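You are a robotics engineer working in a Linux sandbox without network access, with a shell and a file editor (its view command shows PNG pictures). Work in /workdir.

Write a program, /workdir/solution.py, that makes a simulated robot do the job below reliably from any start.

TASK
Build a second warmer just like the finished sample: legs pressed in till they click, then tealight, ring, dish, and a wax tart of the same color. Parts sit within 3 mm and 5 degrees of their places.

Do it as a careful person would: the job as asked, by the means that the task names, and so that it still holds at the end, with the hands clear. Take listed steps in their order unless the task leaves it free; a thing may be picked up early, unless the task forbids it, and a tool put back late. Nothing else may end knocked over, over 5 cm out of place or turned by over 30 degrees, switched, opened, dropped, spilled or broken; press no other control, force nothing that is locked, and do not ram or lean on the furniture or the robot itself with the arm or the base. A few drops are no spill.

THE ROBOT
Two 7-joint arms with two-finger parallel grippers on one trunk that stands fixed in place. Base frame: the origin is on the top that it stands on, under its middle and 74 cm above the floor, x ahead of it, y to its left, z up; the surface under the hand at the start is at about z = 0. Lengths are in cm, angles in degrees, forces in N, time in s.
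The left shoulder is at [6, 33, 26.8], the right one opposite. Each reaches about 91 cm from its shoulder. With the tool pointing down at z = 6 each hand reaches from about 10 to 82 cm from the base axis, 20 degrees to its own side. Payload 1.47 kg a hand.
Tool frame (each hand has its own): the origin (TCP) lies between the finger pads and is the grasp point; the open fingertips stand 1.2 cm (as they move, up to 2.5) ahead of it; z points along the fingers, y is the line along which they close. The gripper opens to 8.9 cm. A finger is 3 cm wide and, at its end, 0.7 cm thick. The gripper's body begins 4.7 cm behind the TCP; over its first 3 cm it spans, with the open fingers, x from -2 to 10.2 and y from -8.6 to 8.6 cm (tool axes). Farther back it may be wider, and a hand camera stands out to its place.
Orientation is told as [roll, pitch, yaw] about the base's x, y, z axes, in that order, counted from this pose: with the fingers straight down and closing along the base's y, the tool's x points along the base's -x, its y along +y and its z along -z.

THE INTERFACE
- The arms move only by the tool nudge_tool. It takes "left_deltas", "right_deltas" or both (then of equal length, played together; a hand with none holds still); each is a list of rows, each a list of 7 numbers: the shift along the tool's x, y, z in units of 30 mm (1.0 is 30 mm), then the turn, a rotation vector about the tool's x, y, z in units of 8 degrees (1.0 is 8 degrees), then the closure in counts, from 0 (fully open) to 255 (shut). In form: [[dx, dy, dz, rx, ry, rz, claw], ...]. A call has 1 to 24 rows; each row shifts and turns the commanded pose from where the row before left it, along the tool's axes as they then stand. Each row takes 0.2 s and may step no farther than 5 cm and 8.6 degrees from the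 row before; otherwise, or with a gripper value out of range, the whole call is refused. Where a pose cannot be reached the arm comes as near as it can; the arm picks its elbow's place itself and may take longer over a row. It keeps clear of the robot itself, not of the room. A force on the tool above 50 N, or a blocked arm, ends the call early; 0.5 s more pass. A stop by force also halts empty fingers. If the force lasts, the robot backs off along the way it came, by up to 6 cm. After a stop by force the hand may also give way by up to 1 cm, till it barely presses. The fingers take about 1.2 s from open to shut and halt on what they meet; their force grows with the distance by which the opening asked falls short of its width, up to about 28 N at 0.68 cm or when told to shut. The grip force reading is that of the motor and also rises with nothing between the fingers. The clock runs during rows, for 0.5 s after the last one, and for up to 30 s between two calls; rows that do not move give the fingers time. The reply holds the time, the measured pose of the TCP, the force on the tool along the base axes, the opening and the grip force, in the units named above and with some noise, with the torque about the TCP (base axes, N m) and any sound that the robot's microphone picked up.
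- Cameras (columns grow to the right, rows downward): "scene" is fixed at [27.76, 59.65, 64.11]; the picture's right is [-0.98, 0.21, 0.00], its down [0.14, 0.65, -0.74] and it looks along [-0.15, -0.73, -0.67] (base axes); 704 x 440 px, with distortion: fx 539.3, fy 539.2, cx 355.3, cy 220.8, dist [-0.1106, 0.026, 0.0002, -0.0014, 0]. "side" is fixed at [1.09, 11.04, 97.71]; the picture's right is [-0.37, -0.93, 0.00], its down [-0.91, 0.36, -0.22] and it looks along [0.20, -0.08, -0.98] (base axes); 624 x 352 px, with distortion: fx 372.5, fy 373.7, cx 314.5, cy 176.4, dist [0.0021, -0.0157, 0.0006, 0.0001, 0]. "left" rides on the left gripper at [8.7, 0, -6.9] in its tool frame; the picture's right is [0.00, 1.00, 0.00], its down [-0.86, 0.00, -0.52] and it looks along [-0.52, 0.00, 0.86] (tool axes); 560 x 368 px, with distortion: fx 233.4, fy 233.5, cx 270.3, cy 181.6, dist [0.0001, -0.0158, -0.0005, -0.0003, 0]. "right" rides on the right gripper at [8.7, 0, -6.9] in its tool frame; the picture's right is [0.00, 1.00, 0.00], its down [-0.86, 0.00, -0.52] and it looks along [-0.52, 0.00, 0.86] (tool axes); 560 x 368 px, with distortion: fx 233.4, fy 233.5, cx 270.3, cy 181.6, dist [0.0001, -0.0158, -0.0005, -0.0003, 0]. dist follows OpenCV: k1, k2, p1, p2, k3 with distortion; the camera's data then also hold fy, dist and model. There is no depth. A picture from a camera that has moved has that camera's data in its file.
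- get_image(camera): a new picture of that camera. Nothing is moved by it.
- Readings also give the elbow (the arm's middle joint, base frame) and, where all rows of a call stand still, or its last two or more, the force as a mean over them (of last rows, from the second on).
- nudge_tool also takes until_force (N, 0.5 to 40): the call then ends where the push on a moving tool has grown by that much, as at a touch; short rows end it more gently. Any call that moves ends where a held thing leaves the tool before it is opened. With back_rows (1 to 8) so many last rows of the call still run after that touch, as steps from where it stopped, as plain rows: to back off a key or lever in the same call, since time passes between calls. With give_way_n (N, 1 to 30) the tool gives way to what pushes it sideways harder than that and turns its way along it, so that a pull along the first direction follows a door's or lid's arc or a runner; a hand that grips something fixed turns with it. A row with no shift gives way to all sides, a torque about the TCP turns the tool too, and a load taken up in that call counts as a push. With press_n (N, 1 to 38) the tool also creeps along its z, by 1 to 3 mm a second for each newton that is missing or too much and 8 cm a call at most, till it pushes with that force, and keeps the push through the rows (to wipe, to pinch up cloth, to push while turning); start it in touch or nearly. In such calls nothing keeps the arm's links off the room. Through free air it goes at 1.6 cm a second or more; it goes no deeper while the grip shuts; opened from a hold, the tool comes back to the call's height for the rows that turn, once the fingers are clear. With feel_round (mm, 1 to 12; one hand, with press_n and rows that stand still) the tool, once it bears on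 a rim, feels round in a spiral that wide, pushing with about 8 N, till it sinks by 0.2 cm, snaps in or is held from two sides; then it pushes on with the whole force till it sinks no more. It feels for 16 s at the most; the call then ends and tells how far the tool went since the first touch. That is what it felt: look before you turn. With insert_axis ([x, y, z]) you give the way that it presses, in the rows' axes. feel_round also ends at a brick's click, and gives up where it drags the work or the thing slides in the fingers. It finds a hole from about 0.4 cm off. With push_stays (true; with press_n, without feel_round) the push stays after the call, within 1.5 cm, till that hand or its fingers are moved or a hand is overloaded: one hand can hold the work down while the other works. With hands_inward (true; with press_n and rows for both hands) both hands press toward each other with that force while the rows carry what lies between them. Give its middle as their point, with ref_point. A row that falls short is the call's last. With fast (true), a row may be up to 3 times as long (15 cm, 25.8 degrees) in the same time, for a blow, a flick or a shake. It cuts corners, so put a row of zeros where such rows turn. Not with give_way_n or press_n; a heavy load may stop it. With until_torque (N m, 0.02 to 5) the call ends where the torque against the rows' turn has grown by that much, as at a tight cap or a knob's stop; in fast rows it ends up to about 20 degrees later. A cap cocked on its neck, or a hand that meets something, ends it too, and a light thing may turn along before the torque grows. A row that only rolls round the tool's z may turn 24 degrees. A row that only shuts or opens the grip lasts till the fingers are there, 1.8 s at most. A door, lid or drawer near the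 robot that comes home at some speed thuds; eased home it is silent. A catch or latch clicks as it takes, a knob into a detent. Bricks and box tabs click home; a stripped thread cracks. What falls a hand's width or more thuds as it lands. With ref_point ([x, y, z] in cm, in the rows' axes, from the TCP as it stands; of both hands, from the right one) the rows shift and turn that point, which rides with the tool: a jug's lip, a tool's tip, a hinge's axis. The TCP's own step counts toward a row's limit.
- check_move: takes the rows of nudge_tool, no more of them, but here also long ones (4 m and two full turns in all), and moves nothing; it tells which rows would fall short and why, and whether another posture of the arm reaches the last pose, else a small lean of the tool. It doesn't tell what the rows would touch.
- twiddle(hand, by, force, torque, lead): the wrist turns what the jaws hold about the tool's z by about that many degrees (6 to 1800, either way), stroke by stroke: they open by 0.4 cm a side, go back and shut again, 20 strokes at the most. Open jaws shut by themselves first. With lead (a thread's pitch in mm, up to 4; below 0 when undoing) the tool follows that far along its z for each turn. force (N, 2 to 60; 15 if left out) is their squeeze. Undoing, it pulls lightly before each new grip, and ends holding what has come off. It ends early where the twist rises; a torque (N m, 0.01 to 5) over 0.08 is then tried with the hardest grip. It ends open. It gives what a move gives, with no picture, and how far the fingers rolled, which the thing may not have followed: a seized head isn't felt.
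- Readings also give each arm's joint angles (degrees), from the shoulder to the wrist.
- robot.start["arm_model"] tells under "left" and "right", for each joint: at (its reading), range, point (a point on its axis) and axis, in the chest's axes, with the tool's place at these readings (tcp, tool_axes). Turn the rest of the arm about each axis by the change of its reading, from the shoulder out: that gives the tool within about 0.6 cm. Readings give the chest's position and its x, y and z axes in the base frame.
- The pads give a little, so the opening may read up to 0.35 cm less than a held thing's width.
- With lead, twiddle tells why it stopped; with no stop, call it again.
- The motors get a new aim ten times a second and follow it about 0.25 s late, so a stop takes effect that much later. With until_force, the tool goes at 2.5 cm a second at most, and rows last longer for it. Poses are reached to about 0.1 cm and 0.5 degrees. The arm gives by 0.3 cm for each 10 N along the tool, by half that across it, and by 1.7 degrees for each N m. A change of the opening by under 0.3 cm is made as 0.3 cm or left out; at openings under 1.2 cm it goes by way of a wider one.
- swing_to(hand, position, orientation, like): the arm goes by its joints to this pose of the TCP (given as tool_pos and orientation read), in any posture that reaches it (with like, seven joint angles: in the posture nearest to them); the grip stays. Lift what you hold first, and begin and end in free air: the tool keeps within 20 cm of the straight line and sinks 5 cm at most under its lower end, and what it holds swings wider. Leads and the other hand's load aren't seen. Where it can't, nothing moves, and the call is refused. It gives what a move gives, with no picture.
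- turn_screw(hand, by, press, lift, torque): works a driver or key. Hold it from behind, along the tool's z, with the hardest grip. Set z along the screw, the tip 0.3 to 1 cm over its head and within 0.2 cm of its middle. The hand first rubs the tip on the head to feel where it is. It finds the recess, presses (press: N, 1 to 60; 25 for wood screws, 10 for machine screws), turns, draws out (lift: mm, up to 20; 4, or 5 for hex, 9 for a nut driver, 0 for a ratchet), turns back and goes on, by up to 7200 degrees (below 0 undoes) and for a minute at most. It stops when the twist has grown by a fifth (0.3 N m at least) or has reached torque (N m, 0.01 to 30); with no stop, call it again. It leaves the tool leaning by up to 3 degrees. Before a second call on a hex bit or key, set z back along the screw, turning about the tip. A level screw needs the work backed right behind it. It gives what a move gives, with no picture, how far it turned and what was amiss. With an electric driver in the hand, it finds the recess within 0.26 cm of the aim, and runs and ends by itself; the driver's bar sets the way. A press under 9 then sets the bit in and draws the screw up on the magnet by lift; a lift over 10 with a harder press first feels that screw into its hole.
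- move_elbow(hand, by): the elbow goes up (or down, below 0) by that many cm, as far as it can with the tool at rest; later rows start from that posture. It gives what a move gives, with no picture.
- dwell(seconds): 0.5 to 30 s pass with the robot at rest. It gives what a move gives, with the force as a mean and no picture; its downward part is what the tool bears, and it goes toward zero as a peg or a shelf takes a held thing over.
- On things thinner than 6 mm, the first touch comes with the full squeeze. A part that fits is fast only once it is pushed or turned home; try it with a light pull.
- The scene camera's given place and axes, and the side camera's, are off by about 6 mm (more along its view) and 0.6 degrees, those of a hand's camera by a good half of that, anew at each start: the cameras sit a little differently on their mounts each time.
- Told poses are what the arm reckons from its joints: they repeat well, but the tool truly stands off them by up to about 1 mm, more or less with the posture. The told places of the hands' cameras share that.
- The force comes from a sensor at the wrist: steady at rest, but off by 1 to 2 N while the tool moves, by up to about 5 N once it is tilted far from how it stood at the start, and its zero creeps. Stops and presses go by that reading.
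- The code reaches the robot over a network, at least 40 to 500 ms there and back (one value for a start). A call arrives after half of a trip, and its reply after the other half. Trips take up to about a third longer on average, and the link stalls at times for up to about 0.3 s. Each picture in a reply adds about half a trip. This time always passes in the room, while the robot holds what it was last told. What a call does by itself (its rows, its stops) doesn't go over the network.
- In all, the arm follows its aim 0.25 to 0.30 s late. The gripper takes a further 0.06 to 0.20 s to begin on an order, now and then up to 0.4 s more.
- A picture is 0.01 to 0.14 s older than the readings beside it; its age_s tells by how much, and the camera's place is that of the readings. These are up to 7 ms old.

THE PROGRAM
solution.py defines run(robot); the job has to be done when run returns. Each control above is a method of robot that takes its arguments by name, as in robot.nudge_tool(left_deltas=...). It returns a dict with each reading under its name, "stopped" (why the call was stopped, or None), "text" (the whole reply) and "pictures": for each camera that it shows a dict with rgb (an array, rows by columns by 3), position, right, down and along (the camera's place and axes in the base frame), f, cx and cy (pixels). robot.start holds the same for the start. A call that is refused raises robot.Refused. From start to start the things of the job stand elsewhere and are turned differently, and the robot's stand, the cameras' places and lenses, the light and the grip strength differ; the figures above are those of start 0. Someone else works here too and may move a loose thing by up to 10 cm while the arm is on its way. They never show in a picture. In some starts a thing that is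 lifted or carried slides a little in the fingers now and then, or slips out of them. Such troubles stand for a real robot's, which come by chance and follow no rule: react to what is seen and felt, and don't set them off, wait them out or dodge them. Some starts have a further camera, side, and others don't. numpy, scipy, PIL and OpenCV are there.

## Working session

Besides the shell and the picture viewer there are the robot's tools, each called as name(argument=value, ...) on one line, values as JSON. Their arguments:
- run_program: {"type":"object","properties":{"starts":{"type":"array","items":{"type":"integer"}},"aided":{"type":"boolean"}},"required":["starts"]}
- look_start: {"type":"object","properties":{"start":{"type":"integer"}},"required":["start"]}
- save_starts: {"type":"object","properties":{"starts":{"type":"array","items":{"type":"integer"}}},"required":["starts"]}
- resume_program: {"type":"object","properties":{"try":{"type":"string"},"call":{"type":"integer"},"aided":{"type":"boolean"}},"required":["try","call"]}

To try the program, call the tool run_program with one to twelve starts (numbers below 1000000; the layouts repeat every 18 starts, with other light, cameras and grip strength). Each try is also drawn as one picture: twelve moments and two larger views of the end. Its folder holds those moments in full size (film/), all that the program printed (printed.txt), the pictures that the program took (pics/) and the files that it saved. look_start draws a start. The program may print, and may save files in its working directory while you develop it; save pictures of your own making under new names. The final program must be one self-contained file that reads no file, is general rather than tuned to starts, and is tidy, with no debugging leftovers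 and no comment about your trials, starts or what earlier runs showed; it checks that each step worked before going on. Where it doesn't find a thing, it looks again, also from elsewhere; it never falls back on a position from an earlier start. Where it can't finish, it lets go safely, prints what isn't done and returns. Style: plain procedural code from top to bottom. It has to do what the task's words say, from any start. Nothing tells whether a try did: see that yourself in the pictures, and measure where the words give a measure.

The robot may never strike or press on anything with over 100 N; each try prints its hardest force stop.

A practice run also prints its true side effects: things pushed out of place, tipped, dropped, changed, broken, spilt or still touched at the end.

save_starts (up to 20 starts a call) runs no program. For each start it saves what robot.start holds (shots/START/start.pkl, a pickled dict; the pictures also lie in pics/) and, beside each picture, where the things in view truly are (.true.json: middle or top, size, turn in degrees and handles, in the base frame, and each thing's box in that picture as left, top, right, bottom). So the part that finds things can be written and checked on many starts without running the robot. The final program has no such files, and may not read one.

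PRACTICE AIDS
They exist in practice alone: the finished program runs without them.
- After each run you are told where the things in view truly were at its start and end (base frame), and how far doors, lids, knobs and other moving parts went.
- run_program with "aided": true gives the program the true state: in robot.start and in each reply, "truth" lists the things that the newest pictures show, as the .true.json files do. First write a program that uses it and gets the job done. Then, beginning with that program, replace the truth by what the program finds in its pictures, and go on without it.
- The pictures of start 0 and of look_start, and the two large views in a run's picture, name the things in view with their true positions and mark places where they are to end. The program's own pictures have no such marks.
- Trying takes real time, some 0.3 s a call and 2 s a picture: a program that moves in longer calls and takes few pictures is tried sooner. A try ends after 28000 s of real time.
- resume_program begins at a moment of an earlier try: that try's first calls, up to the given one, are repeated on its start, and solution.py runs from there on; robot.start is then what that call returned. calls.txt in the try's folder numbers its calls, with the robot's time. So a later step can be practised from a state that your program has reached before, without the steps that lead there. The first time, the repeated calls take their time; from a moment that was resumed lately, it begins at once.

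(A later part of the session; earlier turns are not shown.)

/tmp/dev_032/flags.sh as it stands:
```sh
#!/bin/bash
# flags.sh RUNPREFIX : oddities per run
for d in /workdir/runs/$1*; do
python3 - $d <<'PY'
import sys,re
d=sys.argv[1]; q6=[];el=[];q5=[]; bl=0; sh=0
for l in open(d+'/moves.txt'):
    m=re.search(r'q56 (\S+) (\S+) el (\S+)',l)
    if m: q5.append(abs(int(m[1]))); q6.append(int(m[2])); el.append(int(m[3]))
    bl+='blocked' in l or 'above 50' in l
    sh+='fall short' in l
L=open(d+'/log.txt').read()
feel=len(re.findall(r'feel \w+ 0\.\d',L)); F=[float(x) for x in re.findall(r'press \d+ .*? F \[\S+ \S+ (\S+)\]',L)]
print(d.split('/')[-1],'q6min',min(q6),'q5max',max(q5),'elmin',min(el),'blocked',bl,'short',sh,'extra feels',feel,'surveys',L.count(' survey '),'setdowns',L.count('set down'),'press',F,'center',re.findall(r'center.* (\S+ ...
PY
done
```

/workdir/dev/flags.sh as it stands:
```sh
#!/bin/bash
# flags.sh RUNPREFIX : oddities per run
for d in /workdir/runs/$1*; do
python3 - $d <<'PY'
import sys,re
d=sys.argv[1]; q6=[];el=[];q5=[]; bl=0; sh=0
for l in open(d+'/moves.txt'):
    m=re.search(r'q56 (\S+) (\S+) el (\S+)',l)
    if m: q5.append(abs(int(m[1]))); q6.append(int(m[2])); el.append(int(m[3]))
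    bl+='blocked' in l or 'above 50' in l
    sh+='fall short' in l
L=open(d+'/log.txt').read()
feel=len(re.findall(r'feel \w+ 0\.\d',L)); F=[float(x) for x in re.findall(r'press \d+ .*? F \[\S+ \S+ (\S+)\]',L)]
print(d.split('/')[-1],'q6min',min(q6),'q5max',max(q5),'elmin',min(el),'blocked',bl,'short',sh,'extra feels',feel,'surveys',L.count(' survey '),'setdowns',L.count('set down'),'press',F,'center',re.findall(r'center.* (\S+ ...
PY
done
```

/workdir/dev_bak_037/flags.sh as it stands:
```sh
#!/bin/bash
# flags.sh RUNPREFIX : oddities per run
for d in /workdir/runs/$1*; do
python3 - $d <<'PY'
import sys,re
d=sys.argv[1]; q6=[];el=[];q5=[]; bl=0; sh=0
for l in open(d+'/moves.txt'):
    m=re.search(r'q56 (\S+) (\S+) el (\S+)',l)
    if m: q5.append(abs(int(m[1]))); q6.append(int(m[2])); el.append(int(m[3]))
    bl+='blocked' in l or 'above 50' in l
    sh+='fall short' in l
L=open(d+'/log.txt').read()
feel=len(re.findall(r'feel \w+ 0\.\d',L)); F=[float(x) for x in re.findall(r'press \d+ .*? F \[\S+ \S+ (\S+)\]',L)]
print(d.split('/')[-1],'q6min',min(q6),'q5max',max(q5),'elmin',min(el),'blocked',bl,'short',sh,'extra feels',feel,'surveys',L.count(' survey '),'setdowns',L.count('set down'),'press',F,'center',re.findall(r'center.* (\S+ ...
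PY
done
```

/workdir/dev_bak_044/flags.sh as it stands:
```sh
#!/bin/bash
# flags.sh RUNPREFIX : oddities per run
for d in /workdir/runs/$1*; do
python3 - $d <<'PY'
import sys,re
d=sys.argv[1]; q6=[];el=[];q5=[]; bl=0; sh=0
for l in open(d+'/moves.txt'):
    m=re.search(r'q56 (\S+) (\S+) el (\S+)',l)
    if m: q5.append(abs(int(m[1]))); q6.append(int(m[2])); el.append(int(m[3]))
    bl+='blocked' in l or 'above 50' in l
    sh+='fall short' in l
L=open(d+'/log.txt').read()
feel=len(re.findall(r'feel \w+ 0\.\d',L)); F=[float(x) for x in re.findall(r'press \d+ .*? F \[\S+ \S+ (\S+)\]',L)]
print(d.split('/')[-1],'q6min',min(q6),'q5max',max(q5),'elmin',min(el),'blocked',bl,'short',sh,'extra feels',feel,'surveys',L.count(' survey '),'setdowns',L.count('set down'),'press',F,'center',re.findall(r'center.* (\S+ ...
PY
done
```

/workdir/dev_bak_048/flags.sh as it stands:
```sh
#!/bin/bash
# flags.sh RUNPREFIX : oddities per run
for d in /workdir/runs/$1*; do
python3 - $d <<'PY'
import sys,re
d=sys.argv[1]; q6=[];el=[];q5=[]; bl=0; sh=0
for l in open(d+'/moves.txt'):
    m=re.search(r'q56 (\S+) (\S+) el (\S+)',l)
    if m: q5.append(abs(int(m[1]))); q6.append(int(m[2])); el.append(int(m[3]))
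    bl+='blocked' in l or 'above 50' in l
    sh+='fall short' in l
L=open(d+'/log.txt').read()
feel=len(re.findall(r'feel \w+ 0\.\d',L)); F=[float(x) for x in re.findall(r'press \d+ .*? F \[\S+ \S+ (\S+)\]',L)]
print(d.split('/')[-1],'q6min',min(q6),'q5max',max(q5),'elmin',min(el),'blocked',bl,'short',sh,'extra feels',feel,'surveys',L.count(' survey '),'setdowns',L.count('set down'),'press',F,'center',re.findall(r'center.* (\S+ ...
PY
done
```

run_program(starts=[144,145,146,147,148,149,150,151,152,153,154,155])

```text
start 144: the program ran to its end; ended at 558 s after 336 calls; force stops 0; side effects: none; picture: runs/049_start144/film.png
truly, at the start (base frame, cm): warmer base middle [24.7, -0.1, 1.2], turned -92.0 degrees; tall tealight middle [10.3, 1.0, 1.1], turned -114.0 degrees; warmer ring middle [31.0, -15.9, 0.4], turned 140.0 degrees; warmer dish middle [19.8, -37.2, 1.3], turned -32.0 degrees; pink wax tart middle [18.0, 19.6, 0.9], turned -168.0 degrees; brass leg middle [42.2, 18.3, 5.9], turned -115.0 degrees; brass leg middle [40.2, 13.8, 5.9], turned -115.0 degrees; brass leg middle [38.1, 9.3, 5.9], turned -115.0 degrees; leg block middle [40.2, 13.8, 1.0], turned -115.0 degrees; sample warmer middle [40.0, -2.0, 7.7], turned -90.0 degrees; teal party t-shirt middle [71.4, 33.0, 0.2], its own corners (two of the hem, then the upper outer ends) [[94.5, 49.7, 0.2], [94.5, 16.4, 0.2], [59.9, 7.8, 0.3], [59.9, 58.2, 0.3]], the middle of its top edge [51.1, 33.0, 0.2], 100% lying open; ring rest middle [21.5, -17.0, 0.5], turned -90.0 degrees; green wax tart middle [29.0, -27.0, 0.9], turned -90.0 degrees; leaflet middle [50.6, -40.0, 13.3], turned 90.0 degrees; carousel turntable middle [68.0, -12.0, 10.3], turned 90.0 degrees
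truly, at the end (base frame, cm): warmer base middle [24.7, 0.0, 1.2], turned -93.0 degrees; tall tealight middle [24.7, -0.1, 2.7], turned -29.0 degrees; warmer ring middle [24.7, -0.1, 10.0], turned 27.0 degrees; warmer dish middle [24.8, -0.1, 10.1], turned -108.0 degrees; pink wax tart middle [24.8, -0.1, 10.2], turned -96.0 degrees; brass leg middle [22.8, -3.1, 6.3], turned -147.0 degrees; brass leg middle [28.3, -0.2, 6.3], turned 4.0 degrees; brass leg middle [23.0, 3.2, 6.3], turned -146.0 degrees
The warmer is built.

start 145: the program ran to its end; ended at 621 s after 430 calls; force stops 0; side effects: none; picture: runs/049_start145/film.png
truly, at the start (base frame, cm): warmer base middle [18.3, 2.1, 1.2], turned -124.0 degrees; tall tealight middle [32.1, 29.4, 1.1], turned -25.0 degrees; warmer ring middle [18.7, -15.7, 1.4], turned 92.0 degrees; warmer dish middle [21.6, -31.1, 1.3], turned -26.0 degrees; pink wax tart middle [11.8, 22.4, 0.9], turned 76.0 degrees; brass leg middle [40.3, 18.3, 5.9], turned -115.0 degrees; brass leg middle [38.2, 13.8, 5.9], turned -115.0 degrees; brass leg middle [36.0, 9.3, 5.9], turned -115.0 degrees; sample warmer middle [45.0, -2.0, 7.7], turned -90.0 degrees; leg block middle [38.2, 13.8, 1.0], turned -115.0 degrees; ring rest middle [21.3, -16.6, 0.5], turned -90.0 degrees; green wax tart middle [34.0, -27.0, 0.9], turned -90.0 degrees; carousel turntable middle [73.0, -12.0, 10.3], turned 90.0 degrees
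truly, at the end (base frame, cm): warmer base middle [18.3, 2.1, 1.2], turned -124.0 degrees; tall tealight middle [18.3, 2.2, 2.7], turned -59.0 degrees; warmer ring middle [18.3, 2.1, 10.0], turned 116.0 degrees; warmer dish middle [18.4, 2.1, 10.1], turned 42.0 degrees; pink wax tart middle [18.3, 2.2, 10.2], turned 176.0 degrees; brass leg middle [15.1, 0.5, 6.3], turned -104.0 degrees; brass leg middle [21.3, 0.1, 6.3], turned -24.0 degrees; brass leg middle [18.5, 5.7, 6.3], turned -93.0 degrees
Setback: the leg slipped out of the fingers.
The warmer is built.

start 146: the program ran to its end; ended at 557 s after 431 calls; force stops 0; side effects: none; picture: runs/049_start146/film.png
truly, at the start (base frame, cm): warmer base middle [16.4, 3.3, 1.2], turned -58.0 degrees; tall tealight middle [22.6, 36.2, 1.1], turned 14.0 degrees; warmer ring middle [37.1, -13.1, 0.4], turned -82.0 degrees; warmer dish middle [8.4, -15.3, 1.3], turned 156.0 degrees; pink wax tart middle [29.3, 20.9, 0.9], turned -52.0 degrees; brass leg middle [40.9, 23.6, 5.9], turned -87.0 degrees; brass leg middle [41.1, 18.6, 5.9], turned -87.0 degrees; brass leg middle [41.4, 13.6, 5.9], turned -87.0 degrees; sample warmer middle [45.0, 3.0, 7.7], turned -90.0 degrees; leg block middle [41.1, 18.6, 1.0], turned -87.0 degrees; green wax tart middle [34.0, -22.0, 0.9], turned -90.0 degrees; ring rest middle [26.5, -12.0, 0.5], turned -90.0 degrees; leaflet middle [55.6, -35.0, 13.3], turned 90.0 degrees; carousel turntable middle [73.0, -7.0, 10.3], turned 90.0 degrees
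truly, at the end (base frame, cm): warmer base middle [16.3, 3.3, 1.2], turned -58.0 degrees; tall tealight middle [16.3, 3.4, 2.7], turned -122.0 degrees; warmer ring middle [16.3, 3.3, 10.0], turned -58.0 degrees; warmer dish middle [16.3, 3.1, 10.1], turned 43.0 degrees; pink wax tart middle [16.3, 3.2, 10.2], turned -91.0 degrees; brass leg middle [16.4, -0.3, 6.3], turned -70.0 degrees; brass leg middle [19.4, 5.2, 6.3], turned -86.0 degrees; brass leg middle [13.1, 5.0, 6.3], turned -56.0 degrees
Setback: the fingers did not close on the tealight.
Setback: the fingers did not get round the tealight.
The warmer is built.

start 147: the program ran to its end; ended at 612 s after 401 calls; force stops 0; side effects: none; picture: runs/049_start147/film.png
truly, at the start (base frame, cm): warmer base middle [27.5, -9.9, 1.2], turned -90.0 degrees; tall tealight middle [12.2, -13.5, 1.1], turned 13.0 degrees; warmer ring middle [35.2, -26.4, 1.4], turned -135.0 degrees; warmer dish middle [6.5, -22.6, 1.3], turned -130.0 degrees; pink wax tart middle [20.5, 1.0, 0.9], turned -171.0 degrees; brass leg middle [37.5, 15.5, 5.9], turned -98.0 degrees; brass leg middle [36.8, 10.6, 5.9], turned -98.0 degrees; brass leg middle [36.1, 5.6, 5.9], turned -98.0 degrees; sample warmer middle [45.0, -12.0, 7.7], turned -90.0 degrees; ring rest middle [30.6, -26.0, 0.5], turned -108.0 degrees; leg block middle [36.8, 10.6, 1.0], turned -98.0 degrees; green wax tart middle [34.0, -37.0, 0.9], turned -90.0 degrees; leaflet middle [55.6, -50.0, 13.3], turned 90.0 degrees; carousel turntable middle [73.0, -22.0, 10.3], turned 90.0 degrees
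truly, at the end (base frame, cm): warmer base middle [27.5, -9.9, 1.2], turned -90.0 degrees; tall tealight middle [27.5, -10.0, 2.7], turned 59.0 degrees; warmer ring middle [27.5, -9.9, 10.0], turned -90.0 degrees; warmer dish middle [27.4, -9.8, 10.1], turned 135.0 degrees; pink wax tart middle [27.4, -9.8, 10.2], turned -105.0 degrees; brass leg middle [25.7, -6.8, 6.3], turned -45.0 degrees; brass leg middle [31.1, -9.9, 6.3], turned -121.0 degrees; brass leg middle [25.7, -13.1, 6.3], turned -116.0 degrees
Setback: the dish is no longer where it was.
The warmer is built.

start 148: the program ran to its end; ended at 592 s after 352 calls; force stops 0; side effects: none; picture: runs/049_start148/film.png
truly, at the start (base frame, cm): warmer base middle [45.2, -37.7, 1.2], turned -5.0 degrees; tall tealight middle [22.0, -43.9, 1.1], turned -139.0 degrees; warmer ring middle [41.5, -55.6, 0.4], turned 140.0 degrees; warmer dish middle [53.6, -70.3, 1.3], turned 140.0 degrees; pink wax tart middle [39.1, -6.9, 0.9], turned 101.0 degrees; brass leg middle [24.3, -20.1, 5.9], turned -41.0 degrees; brass leg middle [28.1, -23.3, 5.9], turned -41.0 degrees; brass leg middle [31.9, -26.6, 5.9], turned -41.0 degrees; ring rest middle [55.5, -46.3, 0.5], turned -45.0 degrees; green wax tart middle [67.9, -48.1, 0.9], turned -45.0 degrees; sample warmer middle [58.0, -22.6, 7.7], turned -45.0 degrees; leg block middle [28.1, -23.3, 1.0], turned -41.0 degrees
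truly, at the end (base frame, cm): warmer base middle [45.2, -37.6, 1.2], turned -5.0 degrees; tall tealight middle [45.2, -37.6, 2.7], turned -144.0 degrees; warmer ring middle [45.2, -37.7, 10.0], turned 115.0 degrees; warmer dish middle [45.2, -37.7, 10.1], turned 136.0 degrees; pink wax tart middle [45.3, -37.6, 10.2], turned 70.0 degrees; brass leg middle [45.5, -34.1, 6.3], turned -17.0 degrees; brass leg middle [42.0, -39.2, 6.3], turned -31.0 degrees; brass leg middle [48.2, -39.7, 6.3], turned -46.0 degrees
Setback: the fingers did not close on the dish.
The warmer is built.

start 149: the program ran to its end; ended at 602 s after 354 calls; force stops 0; side effects: none; picture: runs/049_start149/film.png
truly, at the start (base frame, cm): warmer base middle [34.3, -32.7, 1.2], turned -53.0 degrees; tall tealight middle [15.3, -0.1, 1.1], turned 92.0 degrees; warmer ring middle [54.4, -61.8, 0.4], turned 153.0 degrees; warmer dish middle [41.7, -49.6, 1.3], turned 112.0 degrees; pink wax tart middle [17.8, -26.1, 0.9], turned 37.0 degrees; brass leg middle [22.9, -4.8, 5.9], turned -36.0 degrees; brass leg middle [26.9, -7.8, 5.9], turned -36.0 degrees; brass leg middle [31.0, -10.7, 5.9], turned -36.0 degrees; sample warmer middle [50.9, -15.6, 7.7], turned -45.0 degrees; ring rest middle [48.4, -39.2, 0.5], turned -45.0 degrees; leg block middle [26.9, -7.8, 1.0], turned -36.0 degrees; green wax tart middle [60.8, -41.0, 0.9], turned -45.0 degrees; carousel turntable middle [77.8, -2.8, 10.3], turned 135.0 degrees; teal party t-shirt middle [48.3, 31.4, 0.2], its own corners (two of the hem, then the upper outer ends) [[53.0, 59.5, 0.2], [76.5, 36.0, 0.2], [58.1, 5.4, 0.3], [22.4, 41.1, 0.3]], the middle of its top edge [34.0, 17.0, 0.2], 100% lying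 open
truly, at the end (base frame, cm): warmer base middle [34.4, -32.7, 1.2], turned -53.0 degrees; tall tealight middle [34.4, -32.7, 2.7], turned 71.0 degrees; warmer ring middle [34.4, -32.7, 10.0], turned 67.0 degrees; warmer dish middle [34.3, -32.8, 10.1], turned 178.0 degrees; pink wax tart middle [34.4, -32.8, 10.2], turned 76.0 degrees; brass leg middle [31.0, -31.3, 6.3], turned -120.0 degrees; brass leg middle [37.2, -30.5, 6.3], turned 29.0 degrees; brass leg middle [34.8, -36.3, 6.3], turned -28.0 degrees
The warmer is built.

start 150: the program ran to its end; ended at 494 s after 417 calls; force stops 0; side effects: none; picture: runs/049_start150/film.png
truly, at the start (base frame, cm): warmer base middle [16.9, -6.2, 1.2], turned 153.0 degrees; tall tealight middle [12.7, 17.7, 1.1], turned 4.0 degrees; warmer ring middle [27.9, -23.1, 1.4], turned 174.0 degrees; warmer dish middle [31.5, -46.9, 1.3], turned 176.0 degrees; pink wax tart middle [19.8, 20.6, 0.9], turned 132.0 degrees; brass leg middle [31.5, 14.1, 5.9], turned -59.0 degrees; brass leg middle [34.0, 9.8, 5.9], turned -59.0 degrees; brass leg middle [36.6, 5.5, 5.9], turned -59.0 degrees; sample warmer middle [45.0, -7.0, 7.7], turned -90.0 degrees; leg block middle [34.0, 9.8, 1.0], turned -59.0 degrees; green wax tart middle [34.0, -32.0, 0.9], turned -90.0 degrees; ring rest middle [23.3, -24.2, 0.5], turned -86.0 degrees; leaflet middle [55.6, -45.0, 13.3], turned 90.0 degrees; carousel turntable middle [73.0, -17.0, 10.3], turned 90.0 degrees
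truly, at the end (base frame, cm): warmer base middle [17.0, -6.3, 1.2], turned 155.0 degrees; tall tealight middle [17.0, -6.3, 2.7], turned 113.0 degrees; warmer ring middle [17.0, -6.3, 10.0], turned -85.0 degrees; warmer dish middle [17.1, -6.4, 10.1], turned -14.0 degrees; pink wax tart middle [17.1, -6.3, 10.2], turned 141.0 degrees; brass leg middle [15.4, -9.6, 6.3], turned -70.0 degrees; brass leg middle [20.5, -6.0, 6.3], turned -130.0 degrees; brass leg middle [14.9, -3.3, 6.3], turned 20.0 degrees
The warmer is built.

start 151: the program ran to its end; ended at 479 s after 349 calls; force stops 0; side effects: none; picture: runs/049_start151/film.png
truly, at the start (base frame, cm): warmer base middle [30.2, -13.8, 1.2], turned -88.0 degrees; tall tealight middle [9.3, 9.0, 1.1], turned -33.0 degrees; warmer ring middle [35.5, -32.8, 1.4], turned 84.0 degrees; warmer dish middle [25.9, -47.6, 1.3], turned -96.0 degrees; pink wax tart middle [41.3, -6.2, 0.9], turned -91.0 degrees; brass leg middle [31.1, 10.6, 5.9], turned -94.0 degrees; brass leg middle [30.8, 5.6, 5.9], turned -94.0 degrees; brass leg middle [30.4, 0.6, 5.9], turned -94.0 degrees; sample warmer middle [45.0, -17.0, 7.7], turned -90.0 degrees; ring rest middle [31.6, -31.0, 0.5], turned -106.0 degrees; leg block middle [30.8, 5.6, 1.0], turned -94.0 degrees; green wax tart middle [34.0, -42.0, 0.9], turned -90.0 degrees; teal party t-shirt middle [76.4, 18.0, 0.2], its own corners (two of the hem, then the upper outer ends) [[99.5, 34.7, 0.2], [99.5, 1.4, 0.2], [64.9, -7.2, 0.3], [64.9, 43.2, 0.3]], the middle of its top edge [56.1, 18.0, 0.2], 100% lying open; leaflet middle [55.6, -55.0, 13.3], turned 90.0 degrees; carousel turntable middle [73.0, -27.0, 10.3], turned 90.0 degrees
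truly, at the end (base frame, cm): warmer base middle [30.2, -13.8, 1.2], turned -88.0 degrees; tall tealight middle [30.3, -13.8, 2.7], turned 164.0 degrees; warmer ring middle [30.2, -13.8, 10.0], turned 152.0 degrees; warmer dish middle [30.3, -13.8, 10.1], turned -64.0 degrees; pink wax tart middle [30.2, -13.8, 10.2], turned -162.0 degrees; brass leg middle [28.3, -10.7, 6.3], turned -108.0 degrees; brass leg middle [28.5, -16.9, 6.3], turned -93.0 degrees; brass leg middle [33.8, -13.7, 6.3], turned 12.0 degrees
The warmer is built.

start 152: the program ran to its end; ended at 500 s after 379 calls; force stops 0; side effects: none; picture: runs/049_start152/film.png
truly, at the start (base frame, cm): warmer base middle [16.5, -3.7, 1.2], turned -40.0 degrees; tall tealight middle [13.8, 11.5, 1.1], turned -139.0 degrees; warmer ring middle [27.1, -21.0, 1.4], turned 50.0 degrees; warmer dish middle [10.5, -19.3, 1.3], turned 126.0 degrees; pink wax tart middle [31.4, 26.8, 0.9], turned -143.0 degrees; brass leg middle [44.5, 15.8, 5.9], turned -102.0 degrees; brass leg middle [43.4, 10.9, 5.9], turned -102.0 degrees; brass leg middle [42.4, 6.0, 5.9], turned -102.0 degrees; sample warmer middle [45.0, -7.0, 7.7], turned -90.0 degrees; leg block middle [43.4, 10.9, 1.0], turned -102.0 degrees; ring rest middle [26.5, -22.0, 0.5], turned -90.0 degrees; green wax tart middle [34.0, -32.0, 0.9], turned -90.0 degrees; leaflet middle [55.6, -45.0, 13.3], turned 90.0 degrees
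truly, at the end (base frame, cm): warmer base middle [16.4, -3.7, 1.2], turned -40.0 degrees; tall tealight middle [16.5, -3.7, 2.7], turned -119.0 degrees; warmer ring middle [16.5, -3.8, 10.0], turned 80.0 degrees; warmer dish middle [16.5, -3.8, 10.1], turned 26.0 degrees; pink wax tart middle [16.5, -3.7, 10.2], turned 159.0 degrees; brass leg middle [12.9, -3.1, 6.3], turned -175.0 degrees; brass leg middle [17.7, -7.1, 6.3], turned -105.0 degrees; brass leg middle [18.8, -0.9, 6.3], turned -82.0 degrees
Setback: the leg slipped out of the fingers.
Setback: the leg slipped out of the fingers.
The warmer is built.

start 153: the program ran to its end; ended at 574 s after 434 calls; force stops 0; side effects: none; picture: runs/049_start153/film.png
truly, at the start (base frame, cm): warmer base middle [19.1, 4.6, 1.2], turned -39.0 degrees; tall tealight middle [46.2, 10.4, 1.1], turned 165.0 degrees; warmer ring middle [19.3, -13.5, 1.0], turned 46.0 degrees; warmer dish middle [17.4, -29.9, 1.3], turned -34.0 degrees; pink wax tart middle [24.1, 16.6, 0.9], turned -165.0 degrees; brass leg middle [34.7, 20.4, 5.9], turned -96.0 degrees; brass leg middle [34.1, 15.5, 5.9], turned -96.0 degrees; brass leg middle [33.6, 10.5, 5.9], turned -96.0 degrees; sample warmer middle [45.0, -2.0, 7.7], turned -90.0 degrees; leg block middle [34.1, 15.5, 1.0], turned -96.0 degrees; ring rest middle [26.5, -17.0, 0.5], turned -90.0 degrees; green wax tart middle [34.0, -27.0, 0.9], turned -90.0 degrees; carousel turntable middle [73.0, -12.0, 10.3], turned 90.0 degrees; teal party t-shirt middle [76.4, 33.0, 0.2], its own corners (two of the hem, then the upper outer ends) [[99.5, 49.7, 0.2], [99.5, 16.4, 0.2], [64.9, 7.8, 0.3], [64.9, 58.2, 0.3]], the middle of its top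 edge [56.1, 33.0, 0.2], 100% lying open; leaflet middle [55.6, -40.0, 13.3], turned 90.0 degrees
truly, at the end (base frame, cm): warmer base middle [19.1, 4.5, 1.2], turned -39.0 degrees; tall tealight middle [19.2, 4.5, 2.7], turned 141.0 degrees; warmer ring middle [19.2, 4.6, 10.0], turned -39.0 degrees; warmer dish middle [19.2, 4.4, 10.1], turned -116.0 degrees; pink wax tart middle [19.2, 4.5, 10.2], turned 170.0 degrees; brass leg middle [21.4, 7.3, 6.3], turned -98.0 degrees; brass leg middle [15.6, 5.1, 6.3], turned -172.0 degrees; brass leg middle [20.4, 1.2, 6.3], turned -120.0 degrees
Setback: the leg slipped out of the fingers.
Setback: the leg has dropped into a hole of the base.
The warmer is built.

start 154: the program ran to its end; ended at 910 s after 776 calls; force stops 0; side effects: none; picture: runs/049_start154/film.png
truly, at the start (base frame, cm): warmer base middle [22.7, -28.5, 1.2], turned 145.0 degrees; tall tealight middle [25.1, 7.9, 1.1], turned 4.0 degrees; warmer ring middle [14.9, -14.9, 0.4], turned 88.0 degrees; warmer dish middle [9.9, 9.1, 1.3], turned -162.0 degrees; pink wax tart middle [18.9, 18.7, 0.9], turned -1.0 degrees; brass leg middle [37.6, 31.1, 5.9], turned -101.0 degrees; brass leg middle [36.6, 26.2, 5.9], turned -101.0 degrees; brass leg middle [35.6, 21.3, 5.9], turned -101.0 degrees; sample warmer middle [45.0, 3.0, 7.7], turned -90.0 degrees; leg block middle [36.6, 26.2, 1.0], turned -101.0 degrees; green wax tart middle [34.0, -22.0, 0.9], turned -90.0 degrees; ring rest middle [26.5, -12.0, 0.5], turned -90.0 degrees; leaflet middle [55.6, -35.0, 13.3], turned 90.0 degrees; carousel turntable middle [73.0, -7.0, 10.3], turned 90.0 degrees
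truly, at the end (base frame, cm): warmer base middle [22.5, -28.4, 1.2], turned 141.0 degrees; tall tealight middle [22.6, -28.4, 2.7], turned 41.0 degrees; warmer ring middle [22.5, -28.4, 10.0], turned 21.0 degrees; warmer dish middle [22.5, -28.5, 10.1], turned -96.0 degrees; pink wax tart middle [22.6, -28.5, 10.2], turned -29.0 degrees; brass leg middle [20.2, -31.2, 6.3], turned -41.0 degrees; brass leg middle [21.3, -25.0, 6.3], turned -14.0 degrees; brass leg middle [26.1, -29.0, 6.3], turned -158.0 degrees
Setback: the leg slipped out of the fingers.
Setback: the leg did not go into its seat.
Setback: the leg did not go into its seat.
Setback: the leg did not go into its seat.
Setback: the leg did not go into its seat.
Setback: the leg did not go into its seat.
Setback: the leg did not go into its seat.
The warmer is built.

start 155: the program ran to its end; ended at 485 s after 338 calls; force stops 0; side effects: none; picture: runs/049_start155/film.png
truly, at the start (base frame, cm): warmer base middle [24.2, -8.1, 1.2], turned 5.0 degrees; tall tealight middle [24.8, 5.4, 1.1], turned -36.0 degrees; warmer ring middle [38.1, -26.7, 0.4], turned 52.0 degrees; warmer dish middle [23.6, -46.9, 1.3], turned 127.0 degrees; pink wax tart middle [52.5, 12.6, 0.9], turned -79.0 degrees; brass leg middle [33.1, 16.3, 5.9], turned -79.0 degrees; brass leg middle [34.0, 11.4, 5.9], turned -79.0 degrees; brass leg middle [35.0, 6.5, 5.9], turned -79.0 degrees; sample warmer middle [45.0, -12.0, 7.7], turned -90.0 degrees; ring rest middle [26.5, -27.0, 0.5], turned -90.0 degrees; leg block middle [34.0, 11.4, 1.0], turned -79.0 degrees; green wax tart middle [34.0, -37.0, 0.9], turned -90.0 degrees; carousel turntable middle [73.0, -22.0, 10.3], turned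 90.0 degrees; leaflet middle [55.6, -50.0, 13.3], turned 90.0 degrees
truly, at the end (base frame, cm): warmer base middle [24.3, -8.0, 1.2], turned 6.0 degrees; tall tealight middle [24.3, -8.1, 2.7], turned -15.0 degrees; warmer ring middle [24.3, -8.1, 10.0], turned 6.0 degrees; warmer dish middle [24.3, -8.1, 10.1], turned -106.0 degrees; pink wax tart middle [24.3, -8.2, 10.2], turned 136.0 degrees; brass leg middle [23.8, -4.5, 6.3], turned -43.0 degrees; brass leg middle [27.6, -9.5, 6.3], turned -134.0 degrees; brass leg middle [21.4, -10.2, 6.3], turned -102.0 degrees
The warmer is built.
```

```bash
cd /workdir; bash dev/flags.sh 049; echo; cut -c1-200 runs/049_start154/log.txt | head -150
```

```text
049_start144 q6min 25 q5max 83 elmin 36 blocked 0 short 22 extra feels 0 surveys 1 setdowns 0 press [16.9, 16.5, 12.5] center ['0.05']
049_start145 q6min 26 q5max 54 elmin 37 blocked 0 short 23 extra feels 0 surveys 1 setdowns 1 press [20.7, 17.4, 12.2] center ['0.16', '0.07']
049_start146 q6min 18 q5max 70 elmin 38 blocked 0 short 18 extra feels 6 surveys 1 setdowns 1 press [11.8, 17.7, 23.4] center ['0.04']
049_start147 q6min 9 q5max 58 elmin 41 blocked 0 short 18 extra feels 0 surveys 1 setdowns 0 press [19.0, 20.0, 23.2, 25.3] center ['0.04']
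049_start148 q6min 28 q5max 80 elmin 31 blocked 0 short 3 extra feels 0 surveys 1 setdowns 0 press [14.3, 15.5, 13.4] center ['0.17', '0.02']
049_start149 q6min 24 q5max 76 elmin 38 blocked 0 short 1 extra feels 2 surveys 1 setdowns 1 press [15.2, 19.3, 18.2] center ['0.01']
049_start150 q6min 24 q5max 76 elmin 34 blocked 0 short 26 extra feels 0 surveys 1 setdowns 1 press [18.5, 18.7, 16.5] center ['0.15', '0.06']
049_start151 q6min 24 q5max 65 elmin 35 blocked 0 short 0 extra feels 0 surveys 1 setdowns 0 press [19.7, 20.8, 21.4] center ['0.15', '0.05']
049_start152 q6min 32 q5max 73 elmin 35 blocked 0 short 0 extra feels 1 surveys 1 setdowns 0 press [16.5, 12.5, 19.2] center ['0.22', '0.05']
049_start153 q6min 18 q5max 51 elmin 41 blocked 0 short 25 extra feels 0 surveys 1 setdowns 1 press [19.1, 22.1, 15.3, 28.3] center ['0.03']
049_start154 q6min 23 q5max 78 elmin 33 blocked 0 short 138 extra feels 40 surveys 1 setdowns 3 press [19.9, 13.9, 16.0] center ['0.09']
049_start155 q6min 36 q5max 82 elmin 33 blocked 0 short 4 extra feels 0 surveys 1 setdowns 0 press [18.0, 20.5, 14.2] center ['0.21', '0.13']

58 #7 survey [44.80 3.50 0.00] [-0.04 0.39] standing 3 base 0.95 [ 24. -28.] leg 0.92 [36. 21.] tealight 0.95 [25.  8.] ring 0.82 [ 15. -15.] dish 0.93 [10.  9.] tart 0.95 [19. 19.] 
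69 #8 work 0.92 [22.77 -28.42 -0.10] 114.46 
83 #9 get clear left [0.00 0.00 4.00] [24.45 -27.44 13.76] 
86 #9 get clear left [3.83 1.15 4.00] [28.27 -26.29 17.79] 
101 #12 calibrate left 0.85 [0.15 -0.04 -0.22 -0.00 -0.00 0.00] [22.87 -28.47 0.00] 
136 #16 calibrate right 0.96 [-0.11 0.02 0.46 -0.00 0.00 -0.00] [22.72 -28.55 0.00] 
142 #17 recognize leg 0.93 [35.58 21.23 1.30] 
148 #17 grip leg right cost 2.18 yaw -120.00 lean 0.00 crowd 0.00 at [0.00 0.00 7.73] True 
149 #18 pregrasp leg 0.94 [35.57 21.23 1.30] 
163 #19 load leg 0.94 [-0.04 -0.08 -0.23] in tool [-0.04 -0.02 7.92] [26.31 -28.92 4.97] 
163 #19 work 0.94 [22.69 -28.57 -0.01] 114.96 
170 #19 feel leg 0 0 left 0.07 True off [0.01 -0.01] 
176 #19 press 7 [0.10 0.01 -0.15] F [1.80 -3.00 19.90] True 
187 #20 recognize leg 0.94 [36.57 26.12 1.30] 
210 #20 grip leg left cost 5.02 yaw 75.00 lean 15.00 crowd 0.00 at [-0.27 0.00 7.64] True 
211 #21 pregrasp leg 0.94 [36.73 26.26 1.30] 
227 #22 load leg 0.87 [-0.02 0.04 -3.49] in tool [-2.70 0.05 10.74] [36.74 26.33 1.32] 
228 #22 set down leg left 0.25 [36.73 26.26 1.30] 
228 #22 PRINT Setback: the leg slipped out of the fingers. 
236 #23 leg stands 0.94 [-0.05 0.07 0.02] [36.73 26.26 1.30] 
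253 #23 grip leg right cost 6.41 yaw -255.00 lean 15.00 crowd 0.00 at [0.27 -0.00 7.64] True 
254 #24 pregrasp leg 0.94 [36.58 26.23 1.30] 
272 #25 load leg 0.94 [0.02 0.00 -0.07] in tool [1.75 0.02 7.41] [21.18 -25.28 5.13] 
272 #25 work 0.94 [22.72 -28.54 -0.04] 114.45 
280 #25 feel leg 0 0 left 0.15 True off [-0.03 0.00] 
283 #25 press 4 [0.00 -0.04 -0.12] F [-2.80 -1.30 13.90] True 
293 #26 recognize leg 0.94 [37.56 31.05 1.30] 
310 #26 grip leg left cost 4.91 yaw -225.00 lean 15.00 crowd 0.00 at [-0.27 0.00 7.64] True 
311 #27 pregrasp leg 0.94 [37.68 31.13 1.30] 
329 #28 load leg 0.77 [0.03 0.05 0.46] in tool [-1.65 0.00 6.92] [20.70 -31.45 5.76] 
329 #28 work 0.89 [22.92 -28.48 -0.02] 113.91 
336 #28 feel leg 0 0 left 0.63 True off [-0.01 -0.07] 
340 #28 feel leg 0.13 0 left 1.20 True off [-0.01 -0.03] 
345 #28 feel leg 0.13 180 left 0.64 True off [0.01 -0.02] 
350 #28 feel leg 0.13 90 left 0.96 True off [-0.03 -0.09] 
355 #28 feel leg 0.13 270 left 0.97 True off [-0.09 0.06] 
359 #28 feel leg 0.26 0 left 1.22 True off [0.05 -0.04] 
364 #28 feel leg 0.26 180 left 1.10 True off [0.03 0.01] 
368 #28 feel leg 0.26 90 left 1.23 True off [-0.08 -0.02] 
373 #28 feel leg 0.26 270 left 1.21 True off [-0.01 -0.00] 
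375 #28 PRINT Setback: the leg did not go into its seat. 
382 #29 load leg 0.78 [0.01 -0.06 0.00] in tool [-1.62 -0.04 6.93] [20.87 -31.45 5.23] 
382 #29 work 0.85 [22.92 -28.47 -0.08] 114.28 
387 #29 feel leg 0 0 left 0.69 True off [-0.06 -0.03] 
392 #29 feel leg 0.13 0 left 1.27 True off [0.06 -0.00] 
396 #29 feel leg 0.13 180 left 1.02 True off [-0.05 -0.02] 
401 #29 feel leg 0.13 90 left 0.68 True off [0.05 -0.14] 
406 #29 feel leg 0.13 270 left 1.29 True off [-0.01 -0.01] 
410 #29 feel leg 0.26 0 left 1.29 True off [0.03 0.01] 
414 #29 feel leg 0.26 180 left 1.25 True off [-0.03 -0.04] 
419 #29 feel leg 0.26 90 left 0.66 True off [0.06 -0.10] 
423 #29 feel leg 0.26 270 left 1.29 True off [-0.01 0.04] 
426 #29 PRINT Setback: the leg did not go into its seat. 
430 #29 get clear left [3.98 0.44 4.00] [24.92 -30.89 23.32] 
436 #30 load leg 0.79 [-0.02 -0.06 -0.04] in tool [-1.57 -0.06 6.99] [20.80 -31.43 5.06] 
436 #30 work 0.86 [22.87 -28.43 -0.09] 113.30 
441 #30 feel leg 0 0 left 0.64 True off [-0.00 -0.05] 
447 #30 feel leg 0.13 0 left 0.65 True off [-0.03 -0.08] 
451 #30 feel leg 0.13 180 left 1.25 True off [-0.00 0.00] 
457 #30 feel leg 0.13 90 left 0.66 True off [0.11 -0.05] 
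461 #30 feel leg 0.13 270 left 1.11 True off [-0.04 0.04] 
465 #30 feel leg 0.26 0 left 1.23 True off [-0.01 -0.09] 
470 #30 feel leg 0.26 180 left 1.22 True off [-0.00 0.01] 
475 #30 feel leg 0.26 90 left 0.66 True off [0.13 -0.09] 
479 #30 feel leg 0.26 270 left 1.24 True off [-0.02 -0.02] 
482 #30 PRINT Setback: the leg did not go into its seat. 
487 #30 get clear left [3.97 0.48 4.00] [24.75 -30.77 23.36] 
492 #31 load leg 0.75 [-0.04 -0.08 -0.04] in tool [-1.49 -0.08 7.05] [20.79 -31.29 5.08] 
492 #31 work 0.84 [22.82 -28.36 -0.09] 111.94 
498 #31 feel leg 0 0 left 0.97 True off [0.03 0.02] 
503 #31 feel leg 0.13 0 left 0.61 True off [-0.01 -0.06] 
507 #31 feel leg 0.13 180 left 1.19 True off [0.02 0.03] 
512 #31 feel leg 0.13 90 left 0.60 True off [0.12 -0.07] 
517 #31 feel leg 0.13 270 left 1.18 True off [-0.11 0.03] 
521 #31 feel leg 0.26 0 left 1.20 True off [0.02 -0.01] 
526 #31 feel leg 0.26 180 left 1.19 True off [0.03 0.00] 
531 #31 feel leg 0.26 90 left 0.73 True off [0.05 -0.10] 
535 #31 feel leg 0.26 270 left 1.19 True off [0.00 0.02] 
537 #31 PRINT Setback: the leg did not go into its seat. 
542 #31 get clear left [3.97 0.51 4.00] [24.50 -30.64 21.78] 
549 #32 load leg 0.78 [0.02 0.08 -0.58] in tool [-1.67 -0.01 7.60] [20.63 -31.11 4.48] 
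549 #32 work 0.90 [22.67 -28.38 0.00] 110.18 
557 #32 feel leg 0 0 left 0.66 False off [0.03 -0.06] 
558 #32 PRINT Setback: the leg did not go into its seat. 
563 #32 get clear left [3.19 -2.41 4.00] [23.48 -33.44 18.10] 
573 #33 load leg 0.90 [0.17 -0.02 -0.14] in tool [-1.57 -0.12 7.77] [37.90 31.07 4.64] 
578 #33 set down leg left 0.06 [37.68 31.13 1.30] 
586 #34 recognize leg 0.94 [37.70 31.05 1.30] 
590 #34 grip leg left cost 23.69 yaw -210.00 lean 15.00 crowd 0.00 at [0.27 -0.00 7.64] True 
591 #35 pregrasp leg 0.94 [37.70 31.07 1.30] 
608 #36 load leg 0.77 [0.09 -0.10 -0.04] in tool [1.71 0.07 7.45] [20.43 -31.13 5.24] 
608 #36 work 0.91 [22.66 -28.40 0.13] 110.31 
612 #36 feel leg 0 0 left 1.68 True off [0.01 0.01] 
616 #36 feel leg 0.13 0 left 1.68 True off [0.03 0.06] 
621 #36 feel leg 0.13 180 left 1.68 True off [-0.07 -0.05] 
625 #36 feel leg 0.13 90 left 1.69 True off [-0.02 0.07] 
629 #36 feel leg 0.13 270 left 1.67 True off [0.06 -0.05] 
633 #36 feel leg 0.26 0 left 1.69 True off [0.03 -0.02] 
637 #36 feel leg 0.26 180 left 1.67 True off [-0.03 -0.02] 
641 #36 feel leg 0.26 90 left 1.68 True off [-0.13 0.03] 
645 #36 feel leg 0.26 270 left 1.69 True off [0.15 -0.08] 
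648 #36 PRINT Setback: the leg did not go into its seat. 
652 #36 get clear left [3.95 0.64 4.00] [24.24 -30.04 23.66] 
658 #37 load leg 0.93 [0.07 -0.09 -1.48] in tool [2.11 0.16 8.88] [20.44 -31.28 3.85] 
658 #37 work 0.91 [22.64 -28.43 0.16] 110.11 
666 #37 feel leg 0 0 left 0.15 True off [0.05 -0.04] 
673 #37 press 9 [-0.07 -0.03 -0.16] F [-1.00 1.20 16.00] True 
684 #38 recognize tealight 0.89 [25.24 8.02 0.00] 
689 #38 grip tealight left cost 0.64 yaw -225.00 lean 0.00 crowd 0.01 at [0.40 -0.00 3.57] True 
690 #39 pregrasp tealight 0.91 [25.24 7.99 0.00] 
703 #40 load tealight 0.87 [-0.02 0.09 0.04] in tool [-0.47 -0.05 3.57] [22.70 -28.32 13.46] 
703 #40 work 0.91 [22.62 -28.38 0.08] 110.17 
714 #40 feel tealight 0 0 left -0.08 True off [-0.03 0.09] 
722 #41 work 0.78 [22.61 -28.35 0.07] 110.09 
722 #41 seated tealight 0.88 [0.13 0.05 -0.02] 0.84 [22.74 -28.30 1.70] 
727 #42 recognize ring 0.97 [15.00 -14.89 0.10] 
732 #42 grip ring left cost 1.17 yaw -152.09 lean 0.19 crowd 0.45 at [1.62 2.81 2.65] True 
733 #43 pregrasp ring 0.96 [15.00 -14.93 0.09] 
747 #44 load ring 0.91 [0.05 0.06 0.03] in tool [-0.00 3.15 2.66] [22.64 -28.24 19.13] 
747 #44 work 0.93 [22.60 -28.38 0.03] 110.27 
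755 #44 feel ring 0 0 left 0.10 True off [-0.01 0.00] 
764 #45 work 0.68 [22.65 -28.40 0.06] 110.04 
764 #45 seated ring 0.85 [-0.02 -0.05 0.01] 0.10 [22.63 -28.45 9.67] 
770 #46 recognize dish 0.84 [10.02 9.18 0.00] 
772 #46 grip dish left cost 2.89 yaw -255.00 lean 0.00 crowd 0.46 at [0.40 -0.00 3.77] True 
773 #47 pregrasp dish 0.74 [10.01 9.18 0.00] 
787 #48 load dish 0.70 [0.08 0.09 -0.01] in tool [-0.42 -0.08 3.77] [22.70 -28.29 17.42] 
787 #48 work 0.67 [22.64 -28.39 0.04] 110.26 
796 #48 feel dish 0 0 left 0.01 True off [-0.01 -0.04] 
804 #49 work 0.75 [22.62 -28.43 -0.11] 110.06 
804 #49 seated dish 0.92 [0.10 -0.01 0.03] 0.83 [22.72 -28.44 8.73] 
810 #50 recognize tart 0.89 [19.08 18.80 0.00] 
814 #50 grip tart left cost 3.32 yaw -225.00 lean 0.00 crowd 0.00 at [0.00 0.00 3.31] True 
815 #51 pregrasp tart 0.90 [19.08 18.78 0.00] 
836 #52 load tart 0.87 [0.01 0.05 -0.17] in tool [-0.07 -0.08 3.49] [25.98 0.02 6.88] 
842 #52 set down tart left 0.26 [26.00 -0.00 0.00] 
849 #53 recognize tart 0.77 [26.03 0.11 0.00] 
868 #53 grip tart right cost 4.06 yaw -120.00 lean 0.00 crowd 0.05 at [0.00 0.00 3.31] True 
870 #54 pregrasp tart 0.81 [25.90 -0.02 0.00] 
883 #55 load tart 0.65 [-0.02 -0.02 -0.06] in tool [0.01 -0.04 3.36] [22.66 -28.44 16.06] 
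883 #55 work 0.63 [22.48 -28.49 -0.21] 111.09 
891 #55 feel tart 0 0 left -0.14 True off [0.07 -0.01] 
898 #56 work 0.67 [22.47 -28.51 -0.08] 111.47 
898 #56 seated tart 0.82 [0.01 -0.02 0.00] 2.82 [22.48 -28.53 9.22] 
901 #57 work 0.65 [22.47 -28.50 -0.12] 111.55 
901 #57 center 0.79 dish [0.03 -0.07] tart [0.09 -0.08] 0.09 
910 #57 PRINT The warmer is built. 
910 #57 cpu 39.02 
```

```bash
cd /workdir && grep -n -i -B3 -A12 "tealight" runs/049_start146/log.txt | cut -c1-200 | sed -n 1,80p
```

```text
1:58 #7 survey [44.50 2.60 0.00] [0.06 0.31] standing 3 base 0.94 [16.  3.] leg 0.87 [41. 23.] tealight 0.95 [23. 36.] ring 0.95 [ 37. -13.] dish 0.93 [  9. -15.] tart 0.96 [29. 21.] 
2-68 #8 work 0.01 [16.45 3.30 0.04] 0.23 
3-68 #8 find work 0.92 [16.50 3.25 0.20] 32.68 
4-90 #12 calibrate left 0.94 [-0.00 -0.15 0.13 0.00 0.00 0.00] [16.46 3.11 0.00] 
5-125 #16 calibrate right 0.94 [-0.17 -0.13 0.23 -0.01 0.00 -0.00] [16.30 3.29 0.00] 
6-130 #17 recognize leg 0.76 [40.84 23.60 1.30] 
7-136 #17 grip leg right cost 1.39 yaw -120.00 lean 0.00 crowd 0.00 at [0.00 0.00 7.73] True 
8-137 #18 pregrasp leg 0.94 [40.84 23.54 1.30] 
9-152 #19 load leg 0.86 [-0.00 0.01 -0.12] in tool [-0.06 -0.01 7.90] [16.39 -0.30 5.12] 
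10-152 #19 work 0.98 [16.29 3.28 -0.03] 32.36 
11-158 #19 feel leg 0 0 left 0.04 True off [-0.03 -0.01] 
12-162 #19 press 4 [-0.01 -0.06 -0.16] F [0.40 -3.80 11.80] True 
13-170 #20 recognize leg 0.94 [41.09 18.55 1.30] 
--
24-231 #25 work 0.90 [16.27 3.31 0.05] 32.10 
25-237 #25 feel leg 0 0 left 0.38 True off [0.01 0.01] 
26-245 #25 press 9 [-0.12 -0.03 -0.60] F [-2.60 -6.00 23.40] True 
27:255 #26 recognize tealight 0.90 [22.48 36.13 0.00] 
28:262 #26 grip tealight right cost 9.13 yaw -60.00 lean 30.00 crowd 0.03 at [-0.64 0.00 3.24] True 
29:262 #27 pregrasp tealight 0.92 [22.47 36.14 0.00] 
30:270 #27 PRINT Setback: the fingers did not close on the tealight. 
31:277 #28 recognize tealight 0.91 [17.50 42.80 0.00] 
32:290 #28 grip tealight right cost 10.01 yaw -60.00 lean 42.00 crowd 0.00 at [-1.05 0.00 3.03] True 
33:291 #29 pregrasp tealight 0.92 [17.42 42.85 0.00] 
34:294 #29 PRINT Setback: the fingers did not get round the tealight. 
35-300 #29 get clear right [0.00 0.00 4.00] [19.08 40.01 14.51] 
36-302 #29 get clear right [0.00 0.00 4.00] [19.09 40.02 18.51] 
37-306 #29 get clear right [3.52 1.89 4.00] [22.61 41.93 22.50] 
38:324 #30 recognize tealight 0.89 [17.63 42.75 0.00] 
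39:329 #30 grip tealight left cost 8.88 yaw -135.00 lean 30.00 crowd 0.00 at [0.64 -0.00 3.24] True 
40:329 #31 pregrasp tealight 0.90 [17.60 42.68 0.00] 
41:345 #32 load tealight 0.88 [-0.02 -0.01 0.03] in tool [1.08 -0.00 3.10] [21.98 16.03 11.49] 
42:354 #32 set down tealight left 0.28 [22.00 16.00 0.00] 
43:362 #33 recognize tealight 0.90 [22.15 15.69 0.00] 
44:364 #33 grip tealight left cost 1.11 yaw -225.00 lean 0.00 crowd 0.00 at [0.40 -0.00 3.57] True 
45:365 #34 pregrasp tealight 0.91 [22.12 15.73 0.00] 
46:377 #35 load tealight 0.83 [0.03 0.04 0.06] in tool [-0.46 -0.02 3.51] [16.27 3.31 13.20] 
47-377 #35 work 0.93 [16.42 3.12 0.04] 32.21 
48:386 #35 feel tealight 0 0 left 0.93 True off [0.10 0.01] 
49:390 #35 feel tealight 0.13 0 left 0.80 True off [0.02 0.02] 
50:394 #35 feel tealight 0.13 180 left 1.06 True off [0.04 -0.02] 
51:399 #35 feel tealight 0.13 90 left 0.92 True off [-0.04 0.04] 
52:402 #35 feel tealight 0.13 270 left 1.08 True off [0.01 -0.04] 
53:408 #35 feel tealight 0.26 0 left 0.14 True off [0.07 -0.05] 
54-415 #36 work 0.89 [16.42 3.13 0.04] 31.81 
55:415 #36 seated tealight 0.59 [0.00 -0.03 -0.01] 1.64 [16.42 3.10 1.69] 
56-420 #37 recognize ring 0.90 [37.26 -13.23 0.07] 
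57-430 #37 grip ring left cost 2.92 yaw 67.82 lean 1.03 crowd 1.91 at [-0.00 -3.25 2.65] True 
58-431 #38 pregrasp ring 0.86 [37.26 -13.19 0.06] 
59-444 #39 load ring 0.91 [0.03 -0.24 -0.06] in tool [0.09 -3.31 2.94] [16.43 2.91 19.00] 
60-444 #39 work 0.94 [16.39 3.06 -0.01] 31.88 
61-445 #40 load ring 0.92 [-0.05 -0.00 0.00] in tool [0.08 -3.27 2.93] [16.42 3.09 19.07] 
62-445 #40 work 0.94 [16.39 3.08 0.00] 31.81 
63-451 #40 feel ring 0 0 left 0.87 True off [0.04 0.05] 
64-458 #40 feel ring 0.13 0 left 0.00 True off [-0.02 -0.05] 
65-465 #41 work 0.87 [16.39 3.11 -0.06] 31.94 
66-465 #41 seated ring 0.77 [-0.02 -0.01 0.02] 0.28 [16.37 3.09 9.56] 
67-472 #42 recognize dish 0.84 [8.62 -15.35 0.00] 
```

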